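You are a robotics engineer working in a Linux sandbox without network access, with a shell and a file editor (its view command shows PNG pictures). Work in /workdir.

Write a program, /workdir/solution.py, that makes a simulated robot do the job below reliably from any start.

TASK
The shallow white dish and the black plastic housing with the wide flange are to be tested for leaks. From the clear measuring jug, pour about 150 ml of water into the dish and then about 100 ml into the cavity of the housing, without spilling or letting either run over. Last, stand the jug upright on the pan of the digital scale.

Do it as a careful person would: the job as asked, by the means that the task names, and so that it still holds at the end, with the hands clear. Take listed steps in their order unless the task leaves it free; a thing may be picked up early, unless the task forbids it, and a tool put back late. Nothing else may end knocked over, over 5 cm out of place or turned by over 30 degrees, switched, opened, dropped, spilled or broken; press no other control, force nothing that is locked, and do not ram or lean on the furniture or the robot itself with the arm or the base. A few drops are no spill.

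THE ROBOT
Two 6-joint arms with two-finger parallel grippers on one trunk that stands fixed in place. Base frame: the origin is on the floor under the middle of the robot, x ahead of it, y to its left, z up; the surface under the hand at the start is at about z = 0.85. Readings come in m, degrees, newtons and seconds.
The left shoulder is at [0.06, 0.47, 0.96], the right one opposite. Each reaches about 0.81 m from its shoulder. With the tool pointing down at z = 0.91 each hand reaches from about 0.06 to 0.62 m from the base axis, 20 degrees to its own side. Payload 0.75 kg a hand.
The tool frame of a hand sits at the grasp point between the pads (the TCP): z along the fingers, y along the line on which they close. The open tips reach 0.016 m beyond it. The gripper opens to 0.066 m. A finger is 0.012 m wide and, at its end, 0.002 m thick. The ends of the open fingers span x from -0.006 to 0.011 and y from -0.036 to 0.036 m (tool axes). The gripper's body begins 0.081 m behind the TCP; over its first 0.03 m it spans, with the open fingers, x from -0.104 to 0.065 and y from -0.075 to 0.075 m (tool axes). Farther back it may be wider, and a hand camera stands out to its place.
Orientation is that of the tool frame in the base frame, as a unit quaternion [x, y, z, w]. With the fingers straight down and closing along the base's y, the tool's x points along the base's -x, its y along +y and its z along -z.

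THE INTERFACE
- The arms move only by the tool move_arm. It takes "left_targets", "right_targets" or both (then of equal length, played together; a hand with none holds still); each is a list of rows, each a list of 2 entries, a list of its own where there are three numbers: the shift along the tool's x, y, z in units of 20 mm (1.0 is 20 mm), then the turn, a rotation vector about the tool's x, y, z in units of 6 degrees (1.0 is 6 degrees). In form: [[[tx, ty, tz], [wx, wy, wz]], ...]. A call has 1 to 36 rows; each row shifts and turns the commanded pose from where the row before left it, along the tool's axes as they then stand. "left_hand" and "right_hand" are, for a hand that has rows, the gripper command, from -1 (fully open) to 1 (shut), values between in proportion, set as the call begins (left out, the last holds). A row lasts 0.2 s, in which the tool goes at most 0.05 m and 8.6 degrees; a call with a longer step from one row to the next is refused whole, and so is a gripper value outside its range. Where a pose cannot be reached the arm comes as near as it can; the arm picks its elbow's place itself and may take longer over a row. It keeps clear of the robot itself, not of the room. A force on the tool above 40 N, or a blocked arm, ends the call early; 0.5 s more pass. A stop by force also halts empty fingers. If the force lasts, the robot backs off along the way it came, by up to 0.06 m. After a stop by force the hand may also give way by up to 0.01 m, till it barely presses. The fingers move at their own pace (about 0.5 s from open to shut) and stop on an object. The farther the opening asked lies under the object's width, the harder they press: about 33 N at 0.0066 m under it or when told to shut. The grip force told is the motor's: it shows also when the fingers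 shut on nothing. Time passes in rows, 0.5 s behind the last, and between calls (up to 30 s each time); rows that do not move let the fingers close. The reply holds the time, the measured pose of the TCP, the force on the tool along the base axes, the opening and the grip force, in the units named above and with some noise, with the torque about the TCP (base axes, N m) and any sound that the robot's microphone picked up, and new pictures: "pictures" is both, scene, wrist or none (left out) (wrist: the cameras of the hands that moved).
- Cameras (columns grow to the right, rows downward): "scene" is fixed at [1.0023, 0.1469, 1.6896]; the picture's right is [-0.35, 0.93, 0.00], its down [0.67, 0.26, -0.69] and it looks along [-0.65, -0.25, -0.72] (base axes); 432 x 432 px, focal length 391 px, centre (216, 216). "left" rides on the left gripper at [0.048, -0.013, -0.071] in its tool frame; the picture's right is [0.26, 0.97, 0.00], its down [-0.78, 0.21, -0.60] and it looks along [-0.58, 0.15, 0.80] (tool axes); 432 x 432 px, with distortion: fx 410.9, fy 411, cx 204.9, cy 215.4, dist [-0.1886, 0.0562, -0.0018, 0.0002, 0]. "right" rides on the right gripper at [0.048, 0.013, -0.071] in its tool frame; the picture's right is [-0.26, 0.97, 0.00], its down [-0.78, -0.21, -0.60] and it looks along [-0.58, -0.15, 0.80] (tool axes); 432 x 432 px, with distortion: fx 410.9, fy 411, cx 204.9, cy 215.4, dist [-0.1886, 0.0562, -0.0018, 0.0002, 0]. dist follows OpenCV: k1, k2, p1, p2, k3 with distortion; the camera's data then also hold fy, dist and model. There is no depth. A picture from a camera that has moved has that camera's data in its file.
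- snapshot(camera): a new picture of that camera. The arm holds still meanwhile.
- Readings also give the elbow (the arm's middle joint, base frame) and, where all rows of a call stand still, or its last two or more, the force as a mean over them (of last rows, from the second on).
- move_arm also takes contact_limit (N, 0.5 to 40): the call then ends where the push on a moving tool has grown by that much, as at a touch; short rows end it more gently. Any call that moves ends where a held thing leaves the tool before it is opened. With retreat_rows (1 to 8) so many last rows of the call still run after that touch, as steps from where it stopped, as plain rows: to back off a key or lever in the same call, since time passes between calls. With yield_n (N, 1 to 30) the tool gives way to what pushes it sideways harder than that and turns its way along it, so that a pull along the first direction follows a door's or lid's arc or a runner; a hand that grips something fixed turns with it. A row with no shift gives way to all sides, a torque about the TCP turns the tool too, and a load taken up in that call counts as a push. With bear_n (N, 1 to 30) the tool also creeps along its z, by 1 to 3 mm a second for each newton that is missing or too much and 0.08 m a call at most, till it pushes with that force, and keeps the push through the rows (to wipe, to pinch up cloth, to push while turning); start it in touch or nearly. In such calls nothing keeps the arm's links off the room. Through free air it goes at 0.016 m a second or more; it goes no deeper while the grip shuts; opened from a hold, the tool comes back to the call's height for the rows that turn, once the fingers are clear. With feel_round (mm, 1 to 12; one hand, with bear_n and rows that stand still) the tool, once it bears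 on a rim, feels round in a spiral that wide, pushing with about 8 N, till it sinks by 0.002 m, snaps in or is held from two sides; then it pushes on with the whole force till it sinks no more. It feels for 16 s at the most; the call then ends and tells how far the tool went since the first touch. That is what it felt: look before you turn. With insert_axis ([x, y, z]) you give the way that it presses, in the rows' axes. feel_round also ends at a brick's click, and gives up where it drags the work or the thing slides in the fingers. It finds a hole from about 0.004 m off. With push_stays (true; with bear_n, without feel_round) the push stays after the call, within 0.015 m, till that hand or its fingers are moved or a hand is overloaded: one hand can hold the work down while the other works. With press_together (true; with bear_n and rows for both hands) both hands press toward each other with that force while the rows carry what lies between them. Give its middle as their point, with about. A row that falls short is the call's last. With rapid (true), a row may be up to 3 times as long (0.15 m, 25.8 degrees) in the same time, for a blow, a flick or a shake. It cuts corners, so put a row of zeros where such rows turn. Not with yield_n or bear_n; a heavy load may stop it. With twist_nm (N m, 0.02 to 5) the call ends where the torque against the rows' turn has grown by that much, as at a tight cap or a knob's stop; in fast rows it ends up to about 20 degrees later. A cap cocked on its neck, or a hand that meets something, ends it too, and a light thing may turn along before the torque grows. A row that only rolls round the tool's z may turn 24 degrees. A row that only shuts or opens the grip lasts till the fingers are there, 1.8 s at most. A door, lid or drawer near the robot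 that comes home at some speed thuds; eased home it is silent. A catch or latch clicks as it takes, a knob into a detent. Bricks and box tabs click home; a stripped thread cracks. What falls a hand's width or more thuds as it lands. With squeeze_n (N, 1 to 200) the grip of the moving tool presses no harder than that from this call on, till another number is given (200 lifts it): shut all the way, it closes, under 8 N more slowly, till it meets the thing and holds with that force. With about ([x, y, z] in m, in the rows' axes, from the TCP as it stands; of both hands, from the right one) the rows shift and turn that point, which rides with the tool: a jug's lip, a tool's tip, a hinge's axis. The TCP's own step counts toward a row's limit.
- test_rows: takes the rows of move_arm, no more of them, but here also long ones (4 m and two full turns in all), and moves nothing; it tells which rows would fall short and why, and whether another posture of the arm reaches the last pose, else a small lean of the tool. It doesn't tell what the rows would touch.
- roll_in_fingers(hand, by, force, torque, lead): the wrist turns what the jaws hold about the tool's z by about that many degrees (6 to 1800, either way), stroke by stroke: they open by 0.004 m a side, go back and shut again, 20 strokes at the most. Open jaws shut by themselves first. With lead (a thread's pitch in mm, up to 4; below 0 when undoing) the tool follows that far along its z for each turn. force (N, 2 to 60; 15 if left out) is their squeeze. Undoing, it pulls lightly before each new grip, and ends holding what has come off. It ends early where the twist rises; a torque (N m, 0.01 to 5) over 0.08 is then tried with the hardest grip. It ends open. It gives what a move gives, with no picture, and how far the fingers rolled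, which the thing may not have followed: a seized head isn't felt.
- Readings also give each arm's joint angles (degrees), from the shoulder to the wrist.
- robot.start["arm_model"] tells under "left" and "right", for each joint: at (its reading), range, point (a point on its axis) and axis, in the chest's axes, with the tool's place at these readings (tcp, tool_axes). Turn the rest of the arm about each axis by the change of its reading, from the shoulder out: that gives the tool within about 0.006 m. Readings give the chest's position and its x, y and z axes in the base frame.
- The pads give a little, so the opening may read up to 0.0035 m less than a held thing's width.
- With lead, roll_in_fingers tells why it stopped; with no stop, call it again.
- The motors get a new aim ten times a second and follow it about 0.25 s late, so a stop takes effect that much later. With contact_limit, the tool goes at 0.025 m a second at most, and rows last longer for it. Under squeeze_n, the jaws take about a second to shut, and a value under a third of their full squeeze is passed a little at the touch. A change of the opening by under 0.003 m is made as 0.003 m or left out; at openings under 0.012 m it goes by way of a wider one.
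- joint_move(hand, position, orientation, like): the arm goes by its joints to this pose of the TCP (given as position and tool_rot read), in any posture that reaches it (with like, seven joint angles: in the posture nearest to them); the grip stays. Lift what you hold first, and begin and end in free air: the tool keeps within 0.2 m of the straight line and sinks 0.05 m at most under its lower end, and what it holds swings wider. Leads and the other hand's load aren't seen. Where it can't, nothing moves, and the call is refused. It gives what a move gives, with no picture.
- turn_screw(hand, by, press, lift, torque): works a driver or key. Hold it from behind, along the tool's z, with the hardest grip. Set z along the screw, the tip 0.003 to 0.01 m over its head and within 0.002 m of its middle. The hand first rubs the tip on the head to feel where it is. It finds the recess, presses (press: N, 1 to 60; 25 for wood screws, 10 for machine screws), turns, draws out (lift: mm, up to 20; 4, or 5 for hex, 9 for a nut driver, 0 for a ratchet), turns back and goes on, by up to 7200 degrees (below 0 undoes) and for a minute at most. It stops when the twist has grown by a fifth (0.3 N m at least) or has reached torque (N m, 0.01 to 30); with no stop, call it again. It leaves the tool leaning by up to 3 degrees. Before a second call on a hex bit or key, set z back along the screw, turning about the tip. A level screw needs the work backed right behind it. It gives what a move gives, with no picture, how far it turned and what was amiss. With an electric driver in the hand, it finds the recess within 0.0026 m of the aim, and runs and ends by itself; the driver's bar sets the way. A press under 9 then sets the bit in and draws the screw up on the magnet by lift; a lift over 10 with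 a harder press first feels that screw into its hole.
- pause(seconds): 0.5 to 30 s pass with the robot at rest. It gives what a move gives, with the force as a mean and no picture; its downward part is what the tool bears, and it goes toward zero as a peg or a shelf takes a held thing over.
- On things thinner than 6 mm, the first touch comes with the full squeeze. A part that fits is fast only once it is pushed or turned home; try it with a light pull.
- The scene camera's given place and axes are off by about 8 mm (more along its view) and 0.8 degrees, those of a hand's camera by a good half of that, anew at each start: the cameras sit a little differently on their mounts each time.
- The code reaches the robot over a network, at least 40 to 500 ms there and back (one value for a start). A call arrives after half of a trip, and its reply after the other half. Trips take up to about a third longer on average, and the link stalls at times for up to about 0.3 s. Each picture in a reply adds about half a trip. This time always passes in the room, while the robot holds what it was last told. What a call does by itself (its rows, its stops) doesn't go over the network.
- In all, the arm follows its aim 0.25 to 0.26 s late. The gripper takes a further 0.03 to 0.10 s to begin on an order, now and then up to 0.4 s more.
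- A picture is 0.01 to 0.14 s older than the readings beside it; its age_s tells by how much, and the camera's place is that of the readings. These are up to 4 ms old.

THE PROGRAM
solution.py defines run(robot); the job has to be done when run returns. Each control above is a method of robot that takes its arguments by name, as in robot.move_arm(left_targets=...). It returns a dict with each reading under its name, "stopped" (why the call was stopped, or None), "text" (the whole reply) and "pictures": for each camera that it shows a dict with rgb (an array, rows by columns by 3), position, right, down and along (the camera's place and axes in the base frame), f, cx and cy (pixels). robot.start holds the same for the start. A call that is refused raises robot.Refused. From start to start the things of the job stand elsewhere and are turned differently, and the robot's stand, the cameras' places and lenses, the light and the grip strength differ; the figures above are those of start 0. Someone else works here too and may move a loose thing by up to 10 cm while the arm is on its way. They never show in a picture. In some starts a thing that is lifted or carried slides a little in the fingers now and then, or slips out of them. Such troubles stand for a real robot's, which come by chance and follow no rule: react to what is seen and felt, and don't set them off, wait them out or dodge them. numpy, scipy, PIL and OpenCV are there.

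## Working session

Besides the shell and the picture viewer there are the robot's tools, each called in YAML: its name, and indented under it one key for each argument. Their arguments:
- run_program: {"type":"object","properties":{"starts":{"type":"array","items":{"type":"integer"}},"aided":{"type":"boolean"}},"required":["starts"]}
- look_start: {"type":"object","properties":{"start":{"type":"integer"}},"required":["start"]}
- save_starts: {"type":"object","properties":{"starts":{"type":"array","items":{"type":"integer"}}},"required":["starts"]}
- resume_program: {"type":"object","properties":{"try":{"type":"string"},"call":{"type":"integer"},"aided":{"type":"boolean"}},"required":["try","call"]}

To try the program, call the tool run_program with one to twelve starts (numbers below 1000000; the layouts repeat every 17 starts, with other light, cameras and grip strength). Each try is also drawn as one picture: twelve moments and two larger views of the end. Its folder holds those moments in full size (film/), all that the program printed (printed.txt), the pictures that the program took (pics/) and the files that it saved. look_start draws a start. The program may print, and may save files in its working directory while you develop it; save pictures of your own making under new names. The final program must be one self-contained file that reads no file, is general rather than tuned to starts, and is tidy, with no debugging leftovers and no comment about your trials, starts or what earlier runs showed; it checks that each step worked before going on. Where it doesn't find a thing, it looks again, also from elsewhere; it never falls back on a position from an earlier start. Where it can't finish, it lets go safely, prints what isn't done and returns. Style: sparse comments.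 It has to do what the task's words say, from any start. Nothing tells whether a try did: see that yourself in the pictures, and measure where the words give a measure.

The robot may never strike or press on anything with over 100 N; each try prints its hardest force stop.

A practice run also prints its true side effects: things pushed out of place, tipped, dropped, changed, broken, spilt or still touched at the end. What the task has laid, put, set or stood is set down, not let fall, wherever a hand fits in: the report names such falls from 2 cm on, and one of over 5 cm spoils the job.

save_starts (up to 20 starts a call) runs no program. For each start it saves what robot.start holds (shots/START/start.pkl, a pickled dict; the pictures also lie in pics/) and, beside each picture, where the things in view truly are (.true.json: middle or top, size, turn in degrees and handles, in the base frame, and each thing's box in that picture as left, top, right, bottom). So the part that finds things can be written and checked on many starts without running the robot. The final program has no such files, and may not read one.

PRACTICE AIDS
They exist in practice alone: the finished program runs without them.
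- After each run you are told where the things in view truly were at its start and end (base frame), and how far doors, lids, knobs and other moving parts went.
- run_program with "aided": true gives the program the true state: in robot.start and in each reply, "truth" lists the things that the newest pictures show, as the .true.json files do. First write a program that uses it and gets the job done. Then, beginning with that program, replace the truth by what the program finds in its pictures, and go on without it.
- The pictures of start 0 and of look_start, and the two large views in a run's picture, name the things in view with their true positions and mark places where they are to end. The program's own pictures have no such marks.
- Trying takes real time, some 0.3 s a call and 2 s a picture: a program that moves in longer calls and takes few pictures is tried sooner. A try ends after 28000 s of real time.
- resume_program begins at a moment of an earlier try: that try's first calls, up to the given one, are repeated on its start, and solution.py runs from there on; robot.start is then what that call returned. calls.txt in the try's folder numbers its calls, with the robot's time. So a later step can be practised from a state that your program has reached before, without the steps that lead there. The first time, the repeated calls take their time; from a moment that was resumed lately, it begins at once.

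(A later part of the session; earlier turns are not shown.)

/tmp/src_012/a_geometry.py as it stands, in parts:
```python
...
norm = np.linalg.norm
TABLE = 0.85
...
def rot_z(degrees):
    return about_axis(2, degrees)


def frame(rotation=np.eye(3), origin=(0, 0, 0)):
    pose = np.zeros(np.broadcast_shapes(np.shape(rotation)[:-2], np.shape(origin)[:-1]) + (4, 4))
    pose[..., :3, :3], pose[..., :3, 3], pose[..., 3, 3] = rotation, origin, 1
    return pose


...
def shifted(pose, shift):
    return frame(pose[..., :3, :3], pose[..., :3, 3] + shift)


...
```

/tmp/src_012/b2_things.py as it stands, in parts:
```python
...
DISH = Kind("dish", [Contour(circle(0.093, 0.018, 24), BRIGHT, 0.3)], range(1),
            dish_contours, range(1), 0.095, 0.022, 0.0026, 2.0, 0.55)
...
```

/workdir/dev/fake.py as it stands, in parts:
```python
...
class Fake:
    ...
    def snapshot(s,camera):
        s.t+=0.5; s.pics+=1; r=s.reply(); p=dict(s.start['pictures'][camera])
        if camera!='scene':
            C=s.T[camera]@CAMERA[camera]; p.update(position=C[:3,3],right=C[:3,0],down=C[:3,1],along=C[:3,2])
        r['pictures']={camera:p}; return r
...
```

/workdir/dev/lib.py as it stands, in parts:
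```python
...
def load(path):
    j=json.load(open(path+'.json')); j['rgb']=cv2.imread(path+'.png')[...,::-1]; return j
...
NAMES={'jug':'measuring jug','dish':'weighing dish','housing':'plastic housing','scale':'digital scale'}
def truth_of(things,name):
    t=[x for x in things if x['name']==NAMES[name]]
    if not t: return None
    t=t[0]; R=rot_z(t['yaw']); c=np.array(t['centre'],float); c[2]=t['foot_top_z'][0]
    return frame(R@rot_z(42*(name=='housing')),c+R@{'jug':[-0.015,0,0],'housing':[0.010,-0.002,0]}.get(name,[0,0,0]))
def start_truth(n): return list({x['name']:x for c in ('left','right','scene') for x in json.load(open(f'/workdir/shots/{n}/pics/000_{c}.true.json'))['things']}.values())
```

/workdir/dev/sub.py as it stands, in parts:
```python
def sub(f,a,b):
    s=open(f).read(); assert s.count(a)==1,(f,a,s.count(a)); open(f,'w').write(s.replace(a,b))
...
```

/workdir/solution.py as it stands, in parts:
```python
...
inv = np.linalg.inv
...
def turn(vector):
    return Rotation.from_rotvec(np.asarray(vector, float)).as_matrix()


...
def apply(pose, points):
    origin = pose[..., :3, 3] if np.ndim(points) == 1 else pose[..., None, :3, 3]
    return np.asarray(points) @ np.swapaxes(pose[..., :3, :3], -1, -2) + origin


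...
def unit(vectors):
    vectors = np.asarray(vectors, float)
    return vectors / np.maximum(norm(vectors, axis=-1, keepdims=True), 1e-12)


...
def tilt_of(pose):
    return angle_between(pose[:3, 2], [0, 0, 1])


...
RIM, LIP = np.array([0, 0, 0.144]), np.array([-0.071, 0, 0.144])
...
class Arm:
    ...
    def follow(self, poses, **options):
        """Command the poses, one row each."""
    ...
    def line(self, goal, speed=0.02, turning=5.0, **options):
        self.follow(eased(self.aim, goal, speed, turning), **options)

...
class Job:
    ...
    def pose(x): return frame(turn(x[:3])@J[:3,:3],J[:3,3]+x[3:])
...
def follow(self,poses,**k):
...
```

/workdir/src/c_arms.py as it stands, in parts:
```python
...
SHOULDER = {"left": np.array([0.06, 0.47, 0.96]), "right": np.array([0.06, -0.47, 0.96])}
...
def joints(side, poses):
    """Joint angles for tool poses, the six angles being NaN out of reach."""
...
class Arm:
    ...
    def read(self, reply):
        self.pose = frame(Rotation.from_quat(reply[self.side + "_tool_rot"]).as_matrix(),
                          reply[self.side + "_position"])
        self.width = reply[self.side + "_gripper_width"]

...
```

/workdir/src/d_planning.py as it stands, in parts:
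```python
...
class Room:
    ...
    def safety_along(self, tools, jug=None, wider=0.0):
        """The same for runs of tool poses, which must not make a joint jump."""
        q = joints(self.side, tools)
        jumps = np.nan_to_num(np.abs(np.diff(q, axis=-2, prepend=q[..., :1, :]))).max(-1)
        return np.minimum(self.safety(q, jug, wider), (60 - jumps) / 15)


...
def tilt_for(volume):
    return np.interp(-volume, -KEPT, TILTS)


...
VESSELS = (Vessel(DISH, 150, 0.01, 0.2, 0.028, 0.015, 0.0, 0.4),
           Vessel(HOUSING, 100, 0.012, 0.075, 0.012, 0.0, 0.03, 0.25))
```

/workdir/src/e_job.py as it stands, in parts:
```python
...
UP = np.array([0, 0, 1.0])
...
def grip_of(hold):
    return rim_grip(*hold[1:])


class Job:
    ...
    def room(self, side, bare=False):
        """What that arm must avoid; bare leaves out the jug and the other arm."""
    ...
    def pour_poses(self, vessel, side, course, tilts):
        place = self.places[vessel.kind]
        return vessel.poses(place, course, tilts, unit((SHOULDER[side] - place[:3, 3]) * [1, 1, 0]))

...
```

```bash
cd /workdir; cat dev/log.py dev/ev.py dev/fake.py dev/show.sh dev/dry.sh dev/build.sh dev/sub.py dev/lib.py; ls; ls tries | tail -30
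```

```text
# ---- dev logging
import pickle
np.set_printoptions(precision=1, suppress=True, linewidth=220)
DBG=open('dbg.txt','w'); EV=[]; ST=dict(n=0,t=0,truth=None,job=None,pic=None)
def dbg(*a): print('%3d %5.1f'%(ST['n'],ST['t']),*a,file=DBG,flush=True)
def tr(name):
    T=ST['truth']
    if not T: return None
    if isinstance(T,dict): T=T['things']
    T=[x for x in T if x['name']==name]; return T[0] if T else None
def true_jug(J=None,tcp=None,g=None):
    t=tr('measuring jug')
    if t is None: return None
    from scipy.optimize import least_squares
    c=np.array(t['centre']); h=np.array(t['handles'][0])
    def pose(x): return frame(turn(x[:3])@J[:3,:3],J[:3,3]+x[3:])
    def res(x):
        P=pose(x); return np.r_[(apply(P,[0.015,0,0.072])-c)/0.0004,(apply(P,[0.095,0,0.080])-h)/0.0004,(tilt_of(P)-t['tilt'])/0.4,x[:3]/0.1,(apply(P,g)-tcp)/0.012]
    return pose(least_squares(res,np.zeros(6)).x),t['tilt']
class Proxy:
    def __init__(s,r): s.r=r; s.start=r.start; s.Refused=r.Refused; ST['truth']=r.start.get('truth')
    def __getattr__(s,k):
        def f(**kw):
            r=getattr(s.r,k)(**kw); ST['n']+=1; ST['t']=r.get('time_s',ST['t']); ST['truth']=r.get('truth',ST['truth']); j=ST['job']
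            EV.append(dict(n=ST['n'],call=k,t=ST['t'],truth=ST['truth'],hold=j.hold,grip=j.grip,read={x:r[x] for x in r if x.startswith(('left','right'))},aim={h:a.aim.copy() for h,a in j.arms.items()}))
            if r.get('stopped'): dbg('STOPPED',r['stopped'][:100])
            snd=[l for l in r.get('text','').splitlines() if 'sound' in l.lower() or 'heard' in l.lower()]
            if snd: dbg('SOUND',snd)
            return r
        return f
_search=search
def search(view,kind,guess,half,count=3,yaws=None,lean=0):
    F=_search(view,kind,guess,half,count,yaws,lean); f=F[0]
    EV.append(dict(n=ST['n'],call='search',cam=view.camera,kind=kind.name,guess=guess,half=half,count=count,yaws=yaws,lean=lean,pose=f.pose,q=f.quality))
    if not (kind is not JUG and f.quality>0.7): dbg('   search',view.camera,kind.name,'q',[round(float(x.quality),2) for x in F[:2]],'off',(apply(f.pose,[0,0,kind.top])-apply(guess,[0,0,kind.top]))*1000,'rot',np.degrees(turn_of(guess[:3,:3].T@f.pose[:3,:3])))
    return F
_fit_water=fit_water
def fit_water(rim,sd):
    f=_fit_water(rim,sd); dbg('   water V %.1f'%volume_at(f.shape[0]),'slope',np.degrees(f.shape[1:3]),'sup',np.round(f.support*100)); return f
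def status(j):
    if not j.hold: return ''
    J=j.jug(); T=true_jug(J,j.holder.pose[:3,3],j.grip[:3,3]); s='read tilt %.1f w %.4f'%(angle_between(J[:3,2],UP),j.holder.width)
    if T: s+=' | true tilt %d rot %s liperr %s footerr %s'%(T[1],np.degrees(turn_of(J[:3,:3].T@T[0][:3,:3])),(apply(T[0],LIP)-apply(J,LIP))*1000,(T[0][:3,3]-J[:3,3])*1000)
    return s
def hook(name,fmt):
    f=getattr(Job,name)
    def g(self,*a,**k):
        try: r=f(self,*a,**k)
        except Failure as e: dbg(name,'FAILED',str(e)[:90]); raise
        dbg(name,fmt(self,a,r)); return r
    setattr(Job,name,g)
def err_place(j,kind,pose):
    t=tr({'dish':'weighing dish','housing':'plastic housing','scale':'digital scale','jug':'measuring jug'}[kind.name])
    if t is None: return ''
    return (pose[:2,3]-(np.array(t['centre'])+rot_z(t['yaw'])@{'jug':[-0.015,0,0],'housing':[0.010,-0.002,0]}.get(kind.name,[0,0,0]))[:2])*1000
hook('survey',lambda j,a,r:[(k.name,err_place(j,k,p)) for k,p in j.places.items()])
hook('find',lambda j,a,r:(a[0].name,err_place(j,a[0],j.places[a[0]])))
hook('sight_jug',lambda j,a,r:(r,err_place(j,JUG,j.places[JUG]),'z %.1f'%(1000*j.places[JUG][2,3])))
hook('scene_drift',lambda j,a,r:None if r is None else r*1000)
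hook('pick',lambda j,a,r:'%s %s %s'%(a[0],status(j),' '.join('%s %s'%(k.name,err_place(j,k,p)) for k,p in j.places.items())))
hook('measure',lambda j,a,r:'V=%.1f %s grip %s %s'%(j.volume,status(j),1000*(j.grip[:3,3]-grip_of(j.hold)[:3,3]),np.degrees(turn_of(grip_of(j.hold)[:3,:3]@j.grip[:3,:3].T))))
hook('check_places',lambda j,a,r:'%s %s'%(err_place(j,a[0],j.places[a[0]]),status(j)))
def true_lip(j):
    J=j.jug(); T=true_jug(J,j.holder.pose[:3,3],j.grip[:3,3]); h=err_place(j,HOUSING,j.places[HOUSING])
    return (apply(T[0],LIP)-apply(J,LIP))*1000+np.r_[h,0] if T and len(h) else ''
hook('lip_error',lambda j,a,r:'%s true %s'%(1000*r,true_lip(j)))
_chart=lip_chart
def lip_chart(views,jugs,hand):
    C=_chart(views,jugs,hand); EV.append(dict(n=ST['n'],call='chart',cam=views[0].camera,jugs=jugs,hand=hand)); return C
hook('housing_skew',lambda j,a,r:'%s %s'%(a[0][0].camera,None if r is None else np.degrees(turn_of(r[:3,:3]))))
def _sl(j,a,r):
    EV.append(dict(n=ST['n'],call='sight',expected=a[1],true=true_lip(j),jug=j.jug(),known=j.places[HOUSING]))
    s=' '.join('az %.0f el %.0f s %.2f'%(heading(ray),-np.degrees(np.arcsin(ray[2])),sc.max()) for ray,sc in r)
    if len(r)==2: k=np.argmax(r[0][1]+r[1][1]); s+=' | joint %.2f %.2f cos %.2f'%(r[0][1][k],r[1][1][k],r[0][0]@r[1][0])
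    return s
hook('sight_lip',_sl)
hook('pour',lambda j,a,r:'course %d onset %.1f tilt %.1f'%(a[1],a[2],a[3]))
hook('lower',lambda j,a,r:'foot %.1f %s'%(1000*(j.jug()[2,3]-a[0][2,3]),status(j)))
hook('release',lambda j,a,r:err_place(j,JUG,j.places[JUG]))
hook('on_pan',lambda j,a,r:r)
_follow=Arm.follow
def follow(self,poses,**k):
    poses=list(poses); z0=self.pose[2,3]; dz=poses[-1][2,3]-self.aim[2,3]; _follow(self,poses,**k); j=ST['job']
    if j.hold and j.hold[0]==self.side:
        if len(poses)==12 and np.allclose(poses[-1],poses[0]):
            T=true_jug(j.jug(),self.pose[:3,3],j.grip[:3,3]); v=''
            if T:
                K=min((DISH,HOUSING),key=lambda K:norm(j.places[K][:2,3]-apply(T[0],LIP)[:2])); d=np.r_[-err_place(j,K,T[0]@frame(origin=LIP)),0] if len(err_place(j,K,T[0])) else np.zeros(3)
                v='mouth ahead/left %s lipz %.0f'%((d@rot_z(heading(T[0][:3,2])))[:2],1000*(apply(T[0],LIP)[2]-TABLE))
            dbg('  TOP',status(j),v,'q',joints(self.side,self.pose))
        elif -0.0095<dz<-0.0065 and len(poses)<5: dbg('   down %.1f of %.1f foot %.1f'%(1000*(z0-self.pose[2,3]),-1000*dz,1000*j.jug()[2,3]),(tr('measuring jug') or {}).get('foot_top_z',''))
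Arm.follow=follow
_cg=Job.check_grip
def cg(self):
    if HOLDPICS: self.robot.snapshot(camera=self.holder.side); EV.append(dict(n=ST['n'],call='holdpic',hold=self.hold,grip=self.grip,pose=self.holder.pose,truth=ST['truth'],by=__import__('sys')._getframe(1).f_code.co_name))
    _cg(self)
Job.check_grip=cg; HOLDPICS=True
_init=Job.__init__
def init(self,robot): _init(self,robot); ST['job']=self
Job.__init__=init
_run=run
def run(robot):
    try: _run(Proxy(robot))
    finally: pickle.dump(EV,open('log.pkl','wb'))
exec(open('/workdir/dev/lib.py').read())
for f in ('c_arms','d_planning'): exec(compile(open(f'/workdir/src/{f}.py').read(),f,'exec'))
def events(run):
    """search events with their picture path"""
    EV=pickle.load(open(f'/workdir/runs/{run}/log.pkl','rb')); pics=sorted(p[:-4] for p in glob.glob(f'/workdir/runs/{run}/pics/*.png') if not p.split('/')[-1].startswith('000'))
    k=-1; out=[]; last=None; read={}
    for e in EV:
        if 'read' in e: read=dict(read,**e['read']); e['read']=read
        if e['call']=='snapshot': k+=1; last=e
        elif e['call']=='search' and k>=0: out.append(dict(e,path=pics[k],snap=last))
    return out
def holdpics(run):
    EV=pickle.load(open(f'/workdir/runs/{run}/log.pkl','rb')); pics=sorted((p[:-4] for p in glob.glob(f'/workdir/runs/{run}/pics/*.png') if not p.split('/')[-1].startswith('000_')),key=lambda p:int(p.split('/')[-1].split('_')[0]))
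    k=-1; out=[]
    for e in EV:
        if e['call']=='snapshot': k+=1
        elif e['call']=='holdpic': out.append(dict(e,path=pics[k]))
    return out
# kinematic dry run with truth-based sightings
import pickle,json,sys,time,os,builtins
exec(open('/workdir/dev/lib.py').read())
for f in ('c_arms','d_planning','e_job'): exec(compile(open(f'/workdir/src/{f}.py').read(),f,'exec'))
class Fake:
    class Refused(Exception): pass
    def __init__(s,n,seed=0,move=0):
        s.start=pickle.load(open(f'/workdir/shots/{n}/start.pkl','rb')); T=start_truth(n); s.rng=np.random.default_rng(seed)
        s.P={K:truth_of(T,K.name) for K in (JUG,DISH,HOUSING,SCALE)}; s.t=0; s.held=None; s.pics=0; s.V=330; s.got={DISH:0,HOUSING:0}; s.calls=0; s.worst=9
        s.T={h:frame(Rotation.from_quat(s.start[h+'_tool_rot']).as_matrix(),s.start[h+'_position']) for h in('left','right')}
        s.w={'left':.066,'right':.066}; s.press=0; s.err=s.rng.normal(2,1.5); s.log=[]
    def reply(s):
        r=dict(stopped=None,text='',time_s=s.t,pictures=s.start['pictures']); s.calls+=1
        for h,T in s.T.items():
            T=shifted(T,s.press*UP) if s.held and s.held[0]==h else T
            r.update({h+'_tool_rot':Rotation.from_matrix(T[:3,:3]).as_quat(),h+'_position':T[:3,3],h+'_gripper_width':s.w[h],h+'_force':[0,0,0],h+'_grip_force':0})
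        return r
    def snapshot(s,camera):
        s.t+=0.5; s.pics+=1; r=s.reply(); p=dict(s.start['pictures'][camera])
        if camera!='scene':
            C=s.T[camera]@CAMERA[camera]; p.update(position=C[:3,3],right=C[:3,0],down=C[:3,1],along=C[:3,2])
        r['pictures']={camera:p}; return r
    def pause(s,seconds): s.t+=seconds+0.4; return s.reply()
    def move_arm(s,**k):
        for h in s.T:
            if h+'_hand' in k:
                if k[h+'_hand']>0.9: s.held=(h,inv(s.T[h])@s.P[JUG]); s.w[h]=0.003
                else:
                    s.w[h]=0.033*(1-k[h+'_hand'])
                    if s.held and s.held[0]==h: s.held=None; s.press=0
            rows=k.get(h+'_targets',[]); assert len(rows)<=36
            for t,w in rows:
                assert norm(t)<=2.5 and norm(w)*6<=8.6,(t,w)
                s.T[h]=s.T[h]@frame(turn(np.radians(w)*6),np.array(t)*0.02); s.t+=0.2
                q=joints(h,s.T[h])
                if not (np.all(q>=LOWEST) and np.all(q<=HIGHEST)): print('LIMIT',h,q)
                if s.held and s.held[0]==h:
                    J=s.T[h]@s.held[1]; x,y=J[:2,3]; floor=PLATE if x<0.21 else 0.868 if norm(J[:2,3]-s.P[SCALE][:2,3])<0.1 else TABLE
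                    s.press=max(0,floor-J[2,3]); s.P[JUG]=J=shifted(J,s.press*UP)
                    keep=np.interp(angle_between(J[:3,2],UP)-s.err,TILTS,KEPT)
                    if keep<s.V:
                        K=min(s.got,key=lambda K:norm(apply(J,LIP)[:2]-s.P[K][:2,3])); s.got[K]+=s.V-keep; s.V=keep
                        if norm(apply(J,LIP)[:2]-s.P[K][:2,3])>0.045: print('SPILL')
        s.t+=0.9; return s.reply()
def search(view,kind,guess,half,count=3,yaws=None,lean=0):
    P=F.P[kind]; pts=apply(inv(view.pose)@P,circle(min(kind.radius,0.09) if kind is not JUG else 0.06,kind.top if kind is not HOUSING else 0.076,24)); seen=(view.pixels(view.project(pts))[2]&(pts[:,2]>0)).mean()
    ok=np.all(np.abs(P[:2,3]-guess[:2,3])<np.array(half[:2])+0.01) and seen>0.2
    return [Sighting(view,P.copy() if ok else guess,np.zeros(0),np.array([0.9 if ok else 0.2]),(0.9 if ok else 0.2)*seen**.5)]
def fit_water(rim,sd):
    lv=np.linspace(0.003,0.1,200); return Sighting(rim.view,rim.pose,np.array([np.interp(F.V,volume_at(lv),lv),0,0]),np.array([rim.support[0],1,1,1]),rim.quality)
def lip_chart(views,jugs,hand):
    c=views[1].locate(apply(F.P[JUG],LIP)); r,k=np.indices((432,432)); vis=unhidden(views[1].pose[:3,3],apply(jugs[1],NEAR_LIP),hand[:,:3],hand[:,3]+0.007).mean()
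    ray=unit(apply(jugs[1],LIP)-views[1].pose[:3,3])
    if not any(l.startswith(views[1].camera[0]+':') for l in F.log): F.log.append('%s:%.1f/f%.1f/e%d'%(views[1].camera[0],vis,-ray@jugs[1][:3,2],-np.degrees(np.arcsin(ray[2]))))
    return 0.8*vis*np.exp(-((k-c[0])**2+(r-c[1])**2)/400)
def wrapm(name,fmt):
    f=getattr(Job,name)
    def g(self,*a,**k):
        r=f(self,*a,**k); F.log.append(fmt(self,a,r)); return r
    setattr(Job,name,g)
wrapm('pick',lambda j,a,r:'pick(%s%d/%d)'%(a[0][0][0],*a[0][1:]))
wrapm('pour',lambda j,a,r:'pour(c%d m%.2f)'%(a[1],j.pour_plan(a[0],j.hold,j.volume)[0]) if not any(l.startswith('pour(c%d'%a[1]) for l in F.log) else 'p')
wrapm('set_down',lambda j,a,r:'down')
_route=route
def route(start,goals,spread,safety):
    c=_route(start,goals,spread,safety)
    if c is None: F.log.append('NOROUTE')
    else:
        m=safety(bezier(c,np.linspace(0,1,50))).min()
        if m<0.2: F.log.append('[%s %.2f@%d]'%('/'.join(f.function for f in __import__('inspect').stack()[2:4]),m,2*np.argmin(safety(bezier(c,np.linspace(0,1,50))))))
    return c
if __name__=='__main__':
    for n in sys.argv[1:]:
        F=Fake(n,int(n)); t=time.time(); out=[]; print=lambda *a:out.append(' '.join(map(str,a))); run(F); print=builtins.print
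        print(n,' '.join(F.log),'|',' '.join(dict.fromkeys(out)),'| t %.0f pics %d calls %d cpu %.0f'%(F.t,F.pics,F.calls,time.time()-t),flush=True)
grep -v "   search\|   water\|   down\|^right\|^left\|^chest\|scene_drift\|housing_skew\|sight_lip\|sight_jug\|release\|lower\|check_places \[\|pour course" runs/$1/dbg.txt | sed 's/footerr \[[^]]*\]//; s/ scale \[.*//; s/ q \[.*//; s/read tilt/rt/; s/| true tilt/tt/; s/ rot \[[^]]*\]//; s/mouth ahead.left/mouth/; s/  */ /g' | cut -c1-170
cd /workdir; (python dev/fake.py 0 1 2 3 4 5 6 7 8 > /tmp/o1 2>&1 & python dev/fake.py 9 10 11 12 13 14 15 16 > /tmp/o2 2>&1; wait); cat /tmp/o1 /tmp/o2
#!/bin/bash
cd /workdir; cat src/a_geometry.py src/b_vision.py src/b2_things.py src/c_arms.py src/d_planning.py src/e_job.py "$@" > solution.py
def sub(f,a,b):
    s=open(f).read(); assert s.count(a)==1,(f,a,s.count(a)); open(f,'w').write(s.replace(a,b))
def between(f,a,b,new):
    s=open(f).read(); assert s.count(a)==1,(f,a,s.count(a)); i=s.index(a); k=s.index(b,i); open(f,'w').write(s[:i]+new+s[k:])
T='src/b2_things.py'; P='src/d_planning.py'; J='src/e_job.py'; V='src/b_vision.py'; A='src/c_arms.py'; G='src/a_geometry.py'
import sys,glob,json,time,pickle
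sys.path.insert(0,'/workdir/dev')
for f in ('a_geometry','b_vision','b2_things'): exec(compile(open(f'/workdir/src/{f}.py').read(),f,'exec'))
np.set_printoptions(precision=4,suppress=True,linewidth=200)
def load(path):
    j=json.load(open(path+'.json')); j['rgb']=cv2.imread(path+'.png')[...,::-1]; return j
def vw(path,shrink=1):
    p=load(path); v=View(p,path.split('_')[-1],shrink); v.rgb=p['rgb']; return v
def draw(v,S,model,k=2,crop=None,label=''):
    if S is not None: v=S.view
    im=v.picture['rgb'][...,::-1].astype(np.float32); lo,hi=np.percentile(im,[1,92]); im=np.clip((im-lo)/(hi-lo)*220+15,0,255).astype(np.uint8)
    im=cv2.resize(im,None,fx=k,fy=k,interpolation=cv2.INTER_CUBIC); kk=k*432/v.gray.shape[0]
    if S is not None:
        U=[]
        for C in model(apply(inv(S.pose),v.pose[:3,3]),*S.shape):
            uv,_,tr,vis,off=match(v,C,inv(v.pose)@S.pose,2.5); P=v.project(apply(inv(v.pose)@S.pose,C.points)); U.append(P)
            for p,t,o in zip(P,tr,off):
                if np.abs(p).max()<2000: cv2.circle(im,tuple(int(round(((c+.5)*kk-.5)*16)) for c in p),14,(0,255,0) if t>0.3 and abs(o)<1.1 else (0,0,255),-1,cv2.LINE_AA,4)
        if crop:
            U=np.vstack(U); c=((U.min(0)+U.max(0))/2*kk).astype(int).clip(crop//2,im.shape[0]-crop//2); im=im[c[1]-crop//2:c[1]+crop//2,c[0]-crop//2:c[0]+crop//2].copy()
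    elif crop: im=cv2.resize(im,(crop,crop))
    cv2.putText(im,label,(4,16),0,0.55,(0,255,255),1,cv2.LINE_AA); return im
def tile(ims,cols,out='/tmp/a.png'):
    ims=list(ims)
    while len(ims)%cols: ims.append(np.zeros_like(ims[0]))
    cv2.imwrite(out,np.vstack([np.hstack(ims[i:i+cols]) for i in range(0,len(ims),cols)]))
NAMES={'jug':'measuring jug','dish':'weighing dish','housing':'plastic housing','scale':'digital scale'}
def truth_of(things,name):
    t=[x for x in things if x['name']==NAMES[name]]
    if not t: return None
    t=t[0]; R=rot_z(t['yaw']); c=np.array(t['centre'],float); c[2]=t['foot_top_z'][0]
    return frame(R@rot_z(42*(name=='housing')),c+R@{'jug':[-0.015,0,0],'housing':[0.010,-0.002,0]}.get(name,[0,0,0]))
def start_truth(n): return list({x['name']:x for c in ('left','right','scene') for x in json.load(open(f'/workdir/shots/{n}/pics/000_{c}.true.json'))['things']}.values())
dev
pics
runs
shots
solution.py
src
start0ls: cannot access 'tries': No such file or directory
```

```bash
cd /workdir; cat /tmp/m1.py; ls runs | tr '\n' ' '; echo; grep -h SOUND runs/014*/dbg.txt | cut -c1-150 | sort | uniq -c | head -5; for r in runs/014*; do echo $r $(grep -h "TOP" $r/dbg.txt | sed 's/.*mouth ahead.left //; s/ q .*//; s/  */ /g; s/lipz /z/' | head -4 | tr '\n' ';'); done
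```

```text
src=open('/workdir/dev/fake.py').read().split("if __name__")[0]; exec(src)
np.set_printoptions(precision=2,suppress=True,linewidth=220)
for n in range(17):
    F=Fake(n); j=Job(F); j.places=dict(F.P)
    print(n,' '.join('%s(%.2f,%.2f)'%(k.name,*p[:2,3]) for k,p in F.P.items()))
    for v,V in zip(VESSELS,(330,180)):
        out=[]
        for h in HOLDS:
            m,c=j.pour_plan(v,h,V); tilts=np.linspace(tilt_for(V)-10,tilt_for(V-v.amount)+4,7)
            jugs=j.pour_poses(v,h[0],c,tilts); q=joints(h[0],jugs@grip_of(h))
            out.append((m,'%s%d/%d c%d m%.2f q3 %.0f'%(h[0][0],h[1],h[2],c,m,np.nanmin(q[:,2]) if m>-3 else 0)))
        out.sort(reverse=True); print('   ',v.kind.name[:4],' | '.join(o[1] for o in out[:5]))
    out=[]
    for h in HOLDS:
        m,J=j.best_standing(apply(F.P[SCALE],PAN),[h]); out.append((m,'%s%d/%d m%.2f q3 %.0f'%(h[0][0],h[1],h[2],m,joints(h[0],J@grip_of(h))[2])))
    out.sort(reverse=True); print('    scal',' | '.join(o[1] for o in out[:5]))
    out=[]
    for h in HOLDS:
        m=j.ease_standing(h,F.P[JUG]); out.append((m,'%s%d/%d m%.2f q3 %.0f'%(h[0][0],h[1],h[2],m,joints(h[0],F.P[JUG]@grip_of(h))[2])))
    out.sort(reverse=True); print('    pick',' | '.join(o[1] for o in out[:5]))
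002_start0 003_start9 004_start5 005_start5 006_start5 007_start13 007_start5 007_start9 008_start12 008_start5 009_start12 009_start5 010_start1 010_start14 011_start2 011_start4 011_start5 011_start7 012_start3 012_start5 012_start7 013_start0 014_start20 014_start22 014_start23 014_start24 014_start25 014_start26 014_start27 014_start28 014_start29 014_start31 014_start32 014_start33 
runs/014_start20 [-2.7 -0.2] z79;[12.3 -6.4] z120;[10.3 -1.4] z99;[15.8 10. ] z131;
runs/014_start22 [ 16.6 -29.3] z105;[ 9. -32.5] z90;[7.9 3.6] z134;[10.7 11. ] z134;
runs/014_start23 11 20.2 STOPPED stopped in row 8 (right hand): the held thing left the tool; the commanded pose is now the measured ;[ 14.2 -16.5] z111;[ 16.1 -15.6] z90;[ 16. -17.8] z75;
runs/014_start24 56 104.7 STOPPED stopped in row 3 (right hand): the force on the tool passed its limit at 40 N (the readings are from; 58 108.3 STOPPED stopped in row 3 (right hand): the force on the tool passed its limit at 40 N (the readings are from; 60 111.9 STOPPED stopped in row 3 (right hand): the force on the tool passed its limit at 40 N (the readings are from; 62 115.4 STOPPED stopped in row 3 (right hand): the force on the tool passed its limit at 40 N (the readings are from;
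runs/014_start25 [0.6 9.1] z115;[-0.3 9.3] z96;[15.2 0.6] z136;[15.5 1.4] z123;
runs/014_start26 42 105.4 STOPPED stopped in row 3 (right hand): the arm was blocked; the commanded pose is now the measured one; 53 122.4 STOPPED stopped in row 3 (right hand): the force on the tool passed its limit at 40 N (the readings are from;
runs/014_start27 [-16.4 17.6] z118; 37 89.1 STOPPED stopped in row 2 (right hand): the force on the tool passed its limit at 40 N (the readings are from; 39 93.0 STOPPED stopped in row 3 (right hand): the force on the tool passed its limit at 40 N (the readings are from; 41 96.8 STOPPED stopped in row 3 (right hand): the force on the tool passed its limit at 40 N (the readings are from;
runs/014_start28 29 60.4 STOPPED stopped in row 3 (right hand): the force on the tool passed its limit at 40 N (the readings are from; 30 61.8 STOPPED stopped in row 2 (right hand): the force on the tool passed its limit at 40 N (the readings are from; 32 65.4 STOPPED stopped in row 3 (right hand): the force on the tool passed its limit at 40 N (the readings are from; 34 69.1 STOPPED stopped in row 3 (right hand): the force on the tool passed its limit at 40 N (the readings are from;
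runs/014_start29 [26.4 0.8] z108;[27.6 -3.3] z94;[29.4 -5.1] z86;[11.1 -0.8] z120;
runs/014_start31 [ 20.5 -11.6] z98;[ 16.1 -19.2] z85;[ 16.9 -16.8] z93;[ 19.2 -12.1] z143;
runs/014_start32 [-13.3 18.3] z113; 63 114.0 STOPPED stopped in row 2 (right hand): the force on the tool passed its limit at 40 N (the readings are from; 65 117.2 STOPPED stopped in row 3 (right hand): the force on the tool passed its limit at 40 N (the readings are from; 67 120.3 STOPPED stopped in row 3 (right hand): the force on the tool passed its limit at 40 N (the readings are from;
runs/014_start33 [ 15.4 -17.4] z95;[ 15.9 -23.8] z85;[ 14.8 -21.2] z71;[15.4 0.9] z128;
```

```bash
cd /workdir; cat > /tmp/l.py <<'E'
exec(open('/workdir/dev/ev.py').read())
np.set_printoptions(precision=2)
for n in range(20):
    T=start_truth(n); P={k:truth_of(T,k) for k in NAMES}
    print(n,' '.join('%s %s d%.2f'%(k[:4],P[k][:2,3],min(norm(P[k][:2,3]-SHOULDER[s][:2]) for s in SHOULDER)) for k in P if P[k] is not None),'z %.3f'%P['dish'][2,3])
E
python /tmp/l.py
```

```text
0 jug [ 0.47 -0.37] d0.42 dish [ 0.6  -0.13] d0.64 hous [0.37 0.23] d0.40 scal [ 0.33 -0.14] d0.42 z 0.850
1 jug [ 0.32 -0.41] d0.26 dish [ 0.55 -0.16] d0.58 hous [0.41 0.14] d0.49 scal [ 0.33 -0.14] d0.43 z 0.850
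2 jug [ 0.43 -0.47] d0.37 dish [ 0.55 -0.12] d0.60 hous [0.41 0.1 ] d0.51 scal [ 0.33 -0.12] d0.44 z 0.850
3 jug [ 0.37 -0.38] d0.32 dish [ 0.55 -0.14] d0.59 hous [0.42 0.17] d0.47 scal [ 0.33 -0.15] d0.42 z 0.850
4 jug [ 0.35 -0.42] d0.29 dish [ 0.6 -0.2] d0.60 hous [0.42 0.21] d0.45 scal [ 0.33 -0.14] d0.42 z 0.850
5 jug [ 0.36 -0.3 ] d0.34 dish [ 0.57 -0.12] d0.62 hous [0.38 0.29] d0.36 scal [ 0.33 -0.05] d0.50 z 0.850
6 jug [ 0.38 -0.41] d0.33 dish [ 0.56 -0.1 ] d0.63 hous [0.35 0.12] d0.46 scal [ 0.33 -0.11] d0.45 z 0.850
7 jug [ 0.5  -0.25] d0.49 dish [ 0.56 -0.03] d0.66 hous [0.51 0.2 ] d0.53 scal [ 0.38 -0.04] d0.53 z 0.850
8 jug [ 0.41 -0.51] d0.35 dish [ 0.57 -0.24] d0.56 hous [0.37 0.17] d0.43 scal [ 0.33 -0.2 ] d0.37 z 0.850
9 jug [ 0.37 -0.29] d0.36 dish [ 0.6  -0.08] d0.66 hous [0.34 0.31] d0.32 scal [ 0.33 -0.07] d0.48 z 0.850
10 jug [ 0.37 -0.44] d0.31 dish [ 0.62 -0.13] d0.66 hous [0.35 0.23] d0.38 scal [ 0.33 -0.15] d0.42 z 0.850
11 jug [ 0.42 -0.41] d0.37 dish [ 0.56 -0.15] d0.59 hous [0.45 0.08] d0.55 scal [ 0.33 -0.15] d0.42 z 0.850
12 jug [ 0.44 -0.27] d0.43 dish [ 0.51 -0.03] d0.63 hous [0.39 0.23] d0.41 scal [ 0.33 -0.03] d0.51 z 0.850
13 jug [ 0.33 -0.33] d0.31 dish [ 0.53 -0.06] d0.62 hous [0.32 0.26] d0.33 scal [ 0.33 -0.03] d0.51 z 0.850
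14 jug [ 0.38 -0.39] d0.33 dish [ 0.64 -0.21] d0.63 hous [0.37 0.21] d0.40 scal [ 0.33 -0.16] d0.41 z 0.850
15 jug [ 0.41 -0.27] d0.40 dish [ 0.58 -0.03] d0.68 hous [0.37 0.31] d0.35 scal [0.33 0.03] d0.52 z 0.850
16 jug [ 0.39 -0.47] d0.33 dish [ 0.58 -0.2 ] d0.59 hous [0.44 0.07] d0.55 scal [ 0.33 -0.14] d0.42 z 0.850
17 jug [ 0.47 -0.37] d0.42 dish [ 0.6  -0.13] d0.64 hous [0.37 0.23] d0.40 scal [ 0.33 -0.14] d0.42 z 0.850
18 jug [ 0.32 -0.41] d0.26 dish [ 0.55 -0.16] d0.58 hous [0.41 0.14] d0.49 scal [ 0.33 -0.14] d0.43 z 0.850
19 jug [ 0.43 -0.47] d0.37 dish [ 0.55 -0.12] d0.60 hous [0.41 0.1 ] d0.51 scal [ 0.33 -0.12] d0.44 z 0.850
```

```bash
cd /workdir; cat > /tmp/m2.py <<'E'
src=open('/workdir/dev/fake.py').read().split("if __name__")[0]; exec(src)
np.set_printoptions(precision=2,suppress=True,linewidth=220)
F=Fake(15); j=Job(F); j.places=dict(F.P)
v=VESSELS[0]; V=330
def reach(h,flip,deep=0.012):
    g=grip_of(h)@frame(rot_z(180*flip),[0,0,deep]); best=None
    tilts=np.linspace(tilt_for(V)-10,tilt_for(V-v.amount)+4,7); courses=np.arange(0,360,10.)
    for d in np.arange(0.56,0.80,0.01):
        j.places[DISH]=frame(origin=[0.06+d*np.cos(0.68),-0.47+d*np.sin(0.68),TABLE])
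        jugs=np.array([j.pour_poses(v,h[0],c,tilts) for c in courses]); q=joints(h[0],jugs@g)
        s=j.room(h[0],bare=True).safety_along(jugs@g,shifted(jugs,0.02*UP)).min(1)
        ok=(s>0.3)&(np.nan_to_num(q[...,2]).min(1)>50)&(np.nan_to_num(np.ptp(q,axis=1).max(1))<70)
        if ok.any(): k=np.argmax(s*ok); best='%.2f c%3d n%d q %s'%(d,courses[k],ok.sum(),np.round(q[k,3]))
    return best
for around_ in (-57,-35,35,57):
    for lean in (-24,-12,0,12,24):
        print(around_,lean,' | '.join(str(reach(('right',around_,lean),f)) for f in (0,1)))
E
python /tmp/m2.py
```

```text
-57 -24 None | None
-57 -12 0.57 c150 n7 q [ 43.  30.  66. -47.  76.  50.] | 0.57 c150 n6 q [  43.   30.   66.  -47.   76. -130.]
-57 0 0.61 c160 n4 q [ 43.  33.  67. -57.  58.  49.] | 0.61 c160 n4 q [  43.   33.   67.  -57.   58. -131.]
-57 12 0.65 c160 n1 q [ 42.  37.  64. -70.  50.  58.] | 0.65 c160 n1 q [  42.   37.   64.  -70.   50. -122.]
-57 24 0.66 c130 n1 q [ 48.  46.  55. -80.  80.  73.] | 0.66 c130 n1 q [  48.   46.   55.  -80.   80. -107.]
-35 -24 None | None
-35 -12 None | None
-35 0 0.58 c160 n6 q [ 43.  30.  68. -55.  61.  25.] | 0.58 c150 n4 q [  44.   32.   65.  -56.   71. -149.]
-35 12 0.62 c160 n4 q [ 42.  33.  67. -63.  48.  31.] | 0.62 c150 n3 q [  43.   34.   65.  -64.   59. -144.]
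-35 24 0.65 c130 n3 q [ 46.  41.  58. -74.  71.  49.] | 0.65 c130 n3 q [  46.   41.   58.  -74.   71. -131.]
35 -24 None | None
35 -12 None | None
35 0 0.58 c280 n6 q [ 35.  30.  67.  55.  63. -27.] | 0.58 c290 n4 q [ 34.  32.  64.  56.  73. 148.]
35 12 0.62 c280 n4 q [ 36.  33.  67.  63.  50. -32.] | 0.62 c290 n3 q [ 34.  35.  64.  64.  61. 143.]
35 24 0.66 c300 n1 q [ 33.  41.  58.  74.  62. -46.] | 0.66 c300 n1 q [ 33.  41.  58.  74.  62. 134.]
57 -24 None | None
57 -12 0.57 c290 n7 q [ 35.  31.  65.  47.  78. -51.] | 0.57 c290 n7 q [ 35.  31.  65.  47.  78. 129.]
57 0 0.61 c280 n4 q [ 35.  33.  66.  57.  61. -51.] | 0.61 c280 n4 q [ 35.  33.  66.  57.  61. 129.]
57 12 0.64 c290 n3 q [ 33.  38.  63.  70.  64. -64.] | 0.64 c290 n3 q [ 33.  38.  63.  70.  64. 116.]
57 24 0.66 c300 n1 q [ 31.  43.  61.  82.  70. -74.] | 0.66 c300 n1 q [ 31.  43.  61.  82.  70. 106.]
```

View /workdir/shots/15/pics/000_scene.png

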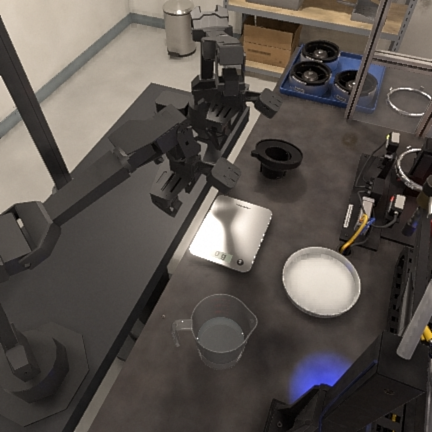

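```bash
cd /workdir; grep -n "TOP\|lip_error\|check_places\|measure\|pick" runs/014_start25/dbg.txt | cut -c1-130; grep -n "TOP\|lip_error\|check_places\|measure\|pick" runs/014_start33/dbg.txt | cut -c1-100 | head -20; sed -n 20,30p runs/014_start25/calls.txt | cut -c1-150
```

```text
13: 15  29.9 pick ('right', 35, 12) read tilt 2.2 w 0.0038 | true tilt 3 rot [-0.7  1.3 -5.3] liperr [ 5.2 -4.1  4.2] footerr [-2.
20: 25  55.4 measure V=335.2 read tilt 2.0 w 0.0038 | true tilt 1 rot [-1.9  0.8  2.1] liperr [-1.2  0.5  4.7] footerr [-1.2  3.6 
22: 28  62.3 check_places [ 6.9 -5. ] read tilt 47.2 w 0.0038 | true tilt 46 rot [-0.1  1.3  2.5] liperr [3.1 1.9 2.8] footerr [ 0
23: 35  78.0   TOP read tilt 61.3 w 0.0035 | true tilt 60 rot [-4.4  1.9  2.2] liperr [-3.   0.2  3.9] footerr [ 5.6  1.2 -0.9] mo
31: 44  97.0 measure V=285.0 read tilt 0.9 w 0.0035 | true tilt 0 rot [-0.9  0.6  3.2] liperr [-4.2  1.7  1.7] footerr [-1.9  1.7 
33: 47 104.4 check_places [ 6.9 -5. ] read tilt 55.6 w 0.0035 | true tilt 54 rot [-0.5  1.7  2.4] liperr [ 3.7 -0.5  3.6] footerr 
34: 55 119.8   TOP read tilt 67.1 w 0.0035 | true tilt 66 rot [-3.1  1.5  2.4] liperr [-0.2 -0.4  2.9] footerr [ 4.7  0.6 -1. ] mo
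42: 64 138.8 measure V=180.1 read tilt 0.6 w 0.0035 | true tilt 1 rot [-0.5  1.   2.4] liperr [-3.3  0.8  3.1] footerr [-0.4  1.6 
54: 79 170.9 pick ('left', 35, 0)  scale [ 9.2 -2.7] dish [ 6.9 -5. ] housing [12.6 -6.6] jug [ 1.6 -4. ]
58: 81 175.9 pick ('left', 35, 0)  scale [ 9.2 -2.7] dish [ 6.9 -5. ] housing [12.6 -6.6] jug [ 2.6 -7.3]
67: 94 201.9 pick ('left', -35, 0) read tilt 3.2 w 0.0026 | true tilt 4 rot [-1.6  0.1  2. ] liperr [ 3.8  4.9 -2.4] footerr [ 5.2
74:103 218.2 measure V=182.3 read tilt 4.6 w 0.0026 | true tilt 2 rot [1.2 2.3 0. ] liperr [3.8 6.8 4.4] footerr [5.6 0.6 1.1] gri
77:109 234.2 check_places [-2.7 -1.1] read tilt 55.1 w 0.0026 | true tilt 48 rot [-0.8  7.2  1.2] liperr [-6.3  1.7  2.2] footerr 
88:124 256.6 lip_error [-16.   6.   4.] true [-10.1  -8.2   2.1]
99:139 280.9 lip_error [-14.   2.   0.] true [-10.5   8.5   2.9]
100:144 298.5   TOP read tilt 67.6 w 0.0026 | true tilt 60 rot [0.5 7.5 1.3] liperr [-7.9  3.7  0.5] footerr [ -7.9   6.2 -20.6] m
108:155 324.8 measure V=180.4 read tilt 0.8 w 0.0026 | true tilt 2 rot [ 0.6  2.2 -0.2] liperr [3.1 5.9 3.7] footerr [6. 1. 1.] gr
111:159 335.2 check_places [-2.7 -1.1] read tilt 61.4 w 0.0026 | true tilt 55 rot [-8.   7.2  0.2] liperr [-5.4 13.2  2.7] footerr
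122:175 365.4 lip_error [-12.   2.   2.] true [-9.1  0.8  2.9]
123:181 384.0   TOP read tilt 73.8 w 0.0026 | true tilt 67 rot [-0.   6.8  1.1] liperr [-5.8  4.7  0.8] footerr [ -3.6   5.7 -18.3
131:191 408.6 measure V=156.4 read tilt 1.5 w 0.0026 | true tilt 2 rot [1.2 2.3 0.1] liperr [3.5 8.3 2.2] footerr [ 5.1  1.9 -0.6]
134:197 425.1 check_places [-2.7 -1.1] read tilt 68.1 w 0.0026 | true tilt 61 rot [-2.5  7.6  1.1] liperr [-8.8  6.6  3.6] footerr
145:212 447.1 lip_error [-14.   2.   0.] true [-12.2   1.2   2.6]
146:218 464.0   TOP read tilt 79.3 w 0.0026 | true tilt 72 rot [0.8 7.2 0.7] liperr [-9.2  6.9  0.8] footerr [ -5.    9.6 -18.9] m
154:229 488.7 measure V=96.5 read tilt 0.4 w 0.0026 | true tilt 2 rot [ 0.2  2.2 -0.3] liperr [2.5 7.  3.3] footerr [5.8 2.7 0.7] 
157:235 504.2 check_places [-2.7 -1.1] read tilt 73.3 w 0.0026 | true tilt 66 rot [0.2 7.1 0.9] liperr [-7.3  3.8  0.2] footerr [ 
168:249 525.6 lip_error [-16.   2.  -2.] true [-10.7   0.3   1.1]
169:254 538.6   TOP read tilt 79.8 w 0.0026 | true tilt 73 rot [0.4 6.9 0.2] liperr [-6.8  8.  -1. ] footerr [ -2.6   9.2 -19.9] m
177:265 564.5 measure V=84.6 read tilt 0.7 w 0.0026 | true tilt 2 rot [ 0.5  1.9 -0.6] liperr [2.5 6.7 2.7] footerr [5.5 2.8 0.5] 
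193:291 614.2 pick ('right', -35, 0) read tilt 2.3 w 0.0035 | true tilt 2 rot [-0.3 -0.6  5.5] liperr [ 5.2 -8.7 -0.3] footerr [ 3
194:294 618.0 check_places [-8.  -0.5] read tilt 1.1 w 0.0035 | true tilt 1 rot [-0.   0.4  4.9] liperr [ 4.6 -7.   1.4] footerr [
203:305 638.2 check_places [-8.  -0.5] 
10: 11  24.7 pick ('right', -35, 24) read tilt 2.6 w 0.0052 | true tilt 6 rot [ 0.8 -4.3 -3. ] liper
17: 20  47.7 measure V=302.5 read tilt 3.6 w 0.0052 | true tilt 3 rot [ 0.4  2.2 -0.3] liperr [-3.5 
18: 23  55.2 check_places [-7.2  5. ] read tilt 49.1 w 0.0050 | true tilt 45 rot [-0.4  4.   1.2] li
19: 28  69.9   TOP read tilt 62.8 w 0.0050 | true tilt 59 rot [-4.   4.1  1.4] liperr [-2.  -5.3 -4.
27: 38  91.9 measure V=291.1 read tilt 1.1 w 0.0050 | true tilt 2 rot [0.4 1.9 0.7] liperr [-5.  -8.
28: 41  99.4 check_places [-7.2  5. ] read tilt 57.5 w 0.0049 | true tilt 54 rot [-4.2  4.   2. ] li
29: 48 116.4   TOP read tilt 71.0 w 0.0048 | true tilt 67 rot [-3.9  4.3  2.3] liperr [-3.6 -4.1 -5.
37: 57 136.7 measure V=162.0 read tilt 1.6 w 0.0048 | true tilt 2 rot [1.  2.2 1. ] liperr [-6.  -8.
38: 60 144.1 check_places [-7.2  5. ] read tilt 65.3 w 0.0048 | true tilt 62 rot [-7.3  4.1  1.8] li
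39: 65 155.2   TOP read tilt 71.4 w 0.0048 | true tilt 68 rot [-2.6  3.5  2.3] liperr [-5.4 -5.4 -6.
47: 74 174.7 measure V=145.1 read tilt 1.6 w 0.0046 | true tilt 2 rot [0.9 1.9 0.2] liperr [-4.5 -8.
65:100 227.1 pick ('left', 35, 12) read tilt 1.9 w 0.0027 | true tilt 2 rot [-0.4  0.2  0.2] liperr 
72:109 247.8 measure V=141.7 read tilt 1.4 w 0.0027 | true tilt 2 rot [-1.3  3.  -0.3] liperr [-5.  
75:114 261.2 check_places [1.6 6.6] read tilt 58.5 w 0.0027 | true tilt 56 rot [ 0.2  2.4 -0.3] lipe
81:122 272.1 lip_error [ -4. -12.  12.] true [-1.2  3.7  3. ]
87:130 285.4 lip_error [-6. -2.  6.] true [-0.3  3.7  2.2]
98:145 310.8 lip_error [-2.  2.  2.] true [-2.4  4.1  3.3]
99:153 334.9   TOP read tilt 71.5 w 0.0027 | true tilt 69 rot [ 1.8  2.8 -0.4] liperr [-2.7 -3.7  1.
107:163 359.5 measure V=127.8 read tilt 0.9 w 0.0027 | true tilt 2 rot [-0.4  2.9  0.3] liperr [-3.2
110:168 373.0 check_places [1.6 6.6] read tilt 66.4 w 0.0027 | true tilt 64 rot [1.3 2.7 0.1] liperr
20 47.2 s move_arm
21 47.5 s snapshot
22 51.0 s move_arm
23 51.1 s snapshot
24 55.4 s move_arm
25 55.6 s snapshot
26 62.3 s move_arm
27 62.5 s snapshot
28 62.8 s snapshot
29 65.5 s move_arm
30 66.4 s move_arm
```

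```bash
cd /workdir; cat > dev/stream.py <<'E'
import sys,pickle,numpy as np
run,call,t0,t1,step,down=sys.argv[1],int(sys.argv[2]),*map(float,sys.argv[3:7])
EV=pickle.load(open(f'/workdir/runs/{run}/log.pkl','rb')); e=[e for e in EV if e['n']==call and 'aim' in e][0]
src=''.join(open(f'/workdir/src/{f}.py').read() for f in ('a_geometry','b_vision','b2_things','c_arms'))
side=e['hold'][0]
src+=f'''
def run(robot):
    side={side!r}; other='left' if side=='right' else 'right'
    arm=Arm(robot,side); arm.aim=np.array({e['aim'][side].tolist()}); grip=np.array({e['grip'].tolist()})
    J=arm.pose@inv(grip); lead=arm.aim@inv(arm.pose); t=tilt_of(J); lip=apply(J,LIP); ax=J[:3,1]*[1,1,0]
    def tool(k):
        R=frame(turn(-unit(ax)*np.radians(k-t)),lip-[0,0,{down}+0.0008*(k-t)])@frame(origin=-lip)
        return lead@R@J@grip
    arm.line(tool(t),0.01)
    arm.follow([tool(k) for k in np.linspace(t,{t0},12)])
    for k in np.arange({t0},{t1},{step}):
        arm.follow([tool(k)],pictures='scene'); r=robot.snapshot(camera=other)
        print(round(k,2),round(tilt_of(arm.pose@inv(grip)),2),r['time_s'],[ (x['name'],x['tilt']) for x in (r.get('truth') or []) if 'jug' in x['name']])
    for i in range(3):
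        robot.snapshot(camera='scene'); r=robot.snapshot(camera=other); print(r['time_s'])
    arm.follow([tool(k) for k in np.linspace({t1},t,12)])
    robot.snapshot(camera='scene'); r=robot.snapshot(camera=other)
'''
open('/workdir/solution.py','w').write(src)
E
cp solution.py /tmp/solution_014.py; python dev/stream.py 014_start25 175 71.5 77.1 0.7 0.025; sed -n 174,177p runs/014_start25/calls.txt
```

```text
174 365.6 s snapshot
175 365.9 s snapshot
176 371.0 s move_arm
177 371.9 s move_arm
```

resume_program:
  try: "014_start25"
  call: 175
  aided: true

```text
start 25: the program crashed; ended at 372 s after 4 calls; force stops 0; side effects: jug tipped; jug is still touched; picture: runs/015_start25/film.png
truly, at the start (base frame, m): measuring jug middle [0.405, -0.527, 0.922], turned -102.0 degrees; weighing dish middle [0.567, -0.241, 0.861], turned 148.0 degrees; plastic housing middle [0.37, 0.179, 0.9], turned -98.0 degrees; digital scale pan top [0.325, -0.187, 0.868], turned 0.0 degrees; digital scale tare button middle [0.38, -0.291, 0.869], slid to -0.0 (shut 0.0, open 0.002); digital scale middle [0.325, -0.205, 0.859], turned 0.0 degrees; round part middle [0.349, 0.641, 0.884], turned -150.0 degrees; round part middle [0.516, 0.641, 0.884], turned -160.0 degrees; infeed tray middle [0.43, 0.723, 0.862], turned -90.0 degrees; round part middle [0.349, 0.808, 0.884], turned -135.0 degrees
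truly, at the end (base frame, m): measuring jug middle [0.492, 0.171, 1.023], turned 0.0 degrees; weighing dish middle [0.567, -0.241, 0.861], turned 148.0 degrees; plastic housing middle [0.37, 0.179, 0.9], turned -98.0 degrees; digital scale pan top [0.325, -0.187, 0.868], turned 0.0 degrees; bezel ring middle [0.772, 0.212, 0.961], turned -90.0 degrees; digital scale middle [0.325, -0.205, 0.859], turned 0.0 degrees; third chain link middle [0.774, -0.059, 0.923], turned to 44.4 degrees (shut -4.0, open 46.0); fourth chain link middle [0.774, -0.049, 0.897], turned to 45.6 degrees (shut -4.0, open 46.0); second chain link middle [0.774, -0.085, 0.933], turned to -1.7 degrees (shut -4.0, open 46.0); fifth chain link middle [0.774, -0.059, 0.872], turned to 45.6 degrees (shut -4.0, open 46.0); first chain link middle [0.774, -0.115, 0.933], turned to 1.5 degrees (shut -4.0, open 46.0); sixth chain link middle [0.774, -0.085, 0.861], turned to 44.5 degrees (shut -4.0, open 46.0)
truly, parts that move: digital scale tare button slides from 0 (shut) to 2 (open) mm: -0 at the start, -0 to -0 on the way, -0 at the end; last chain link turns from -4 (shut) to 46 (open) degrees: -0 at the start, -0 to -0 on the way, -0 at the end; first chain link turns from -4 (shut) to 46 (open) degrees: 1.5 at the start, 1.5 to 1.5 on the way, 1.5 at the end; second chain link turns from -4 (shut) to 46 (open) degrees: -1.7 at the start, -1.7 to -1.7 on the way, -1.7 at the end; third chain link turns from -4 (shut) to 46 (open) degrees: 44.4 at the start, 44.4 to 44.4 on the way, 44.4 at the end; fourth chain link turns from -4 (shut) to 46 (open) degrees: 45.6 at the start, 45.6 to 45.6 on the way, 45.6 at the end; eighth chain link turns from -4 (shut) to 46 (open) degrees: 0 at the start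, 0 to 0 on the way, 0 at the end; ninth chain link turns from -4 (shut) to 46 (open) degrees: 0 at the start, 0 to 0 on the way, 0 at the end
Traceback (most recent call last):
  File "solution.py", line 631, in run
    print(round(k,2),round(tilt_of(arm.pose@inv(grip)),2),r['time_s'],[ (x['name'],x['tilt']) for x in (r.get('truth') or []) if 'jug' in x['name']])
                                                          ~^^^^^^^^^^
KeyError: 'time_s'
```

```bash
cd /workdir; python - <<'E'
exec(open('dev/sub.py').read())
sub('dev/stream.py',""",r['time_s'],[ (x['name'],x['tilt']) for x in (r.get('truth') or []) if 'jug' in x['name']])""",")")
sub('dev/stream.py',"; print(r['time_s'])","")
E
python dev/stream.py 014_start25 175 71.5 77.1 0.7 0.025
```

```text
(no output)
```

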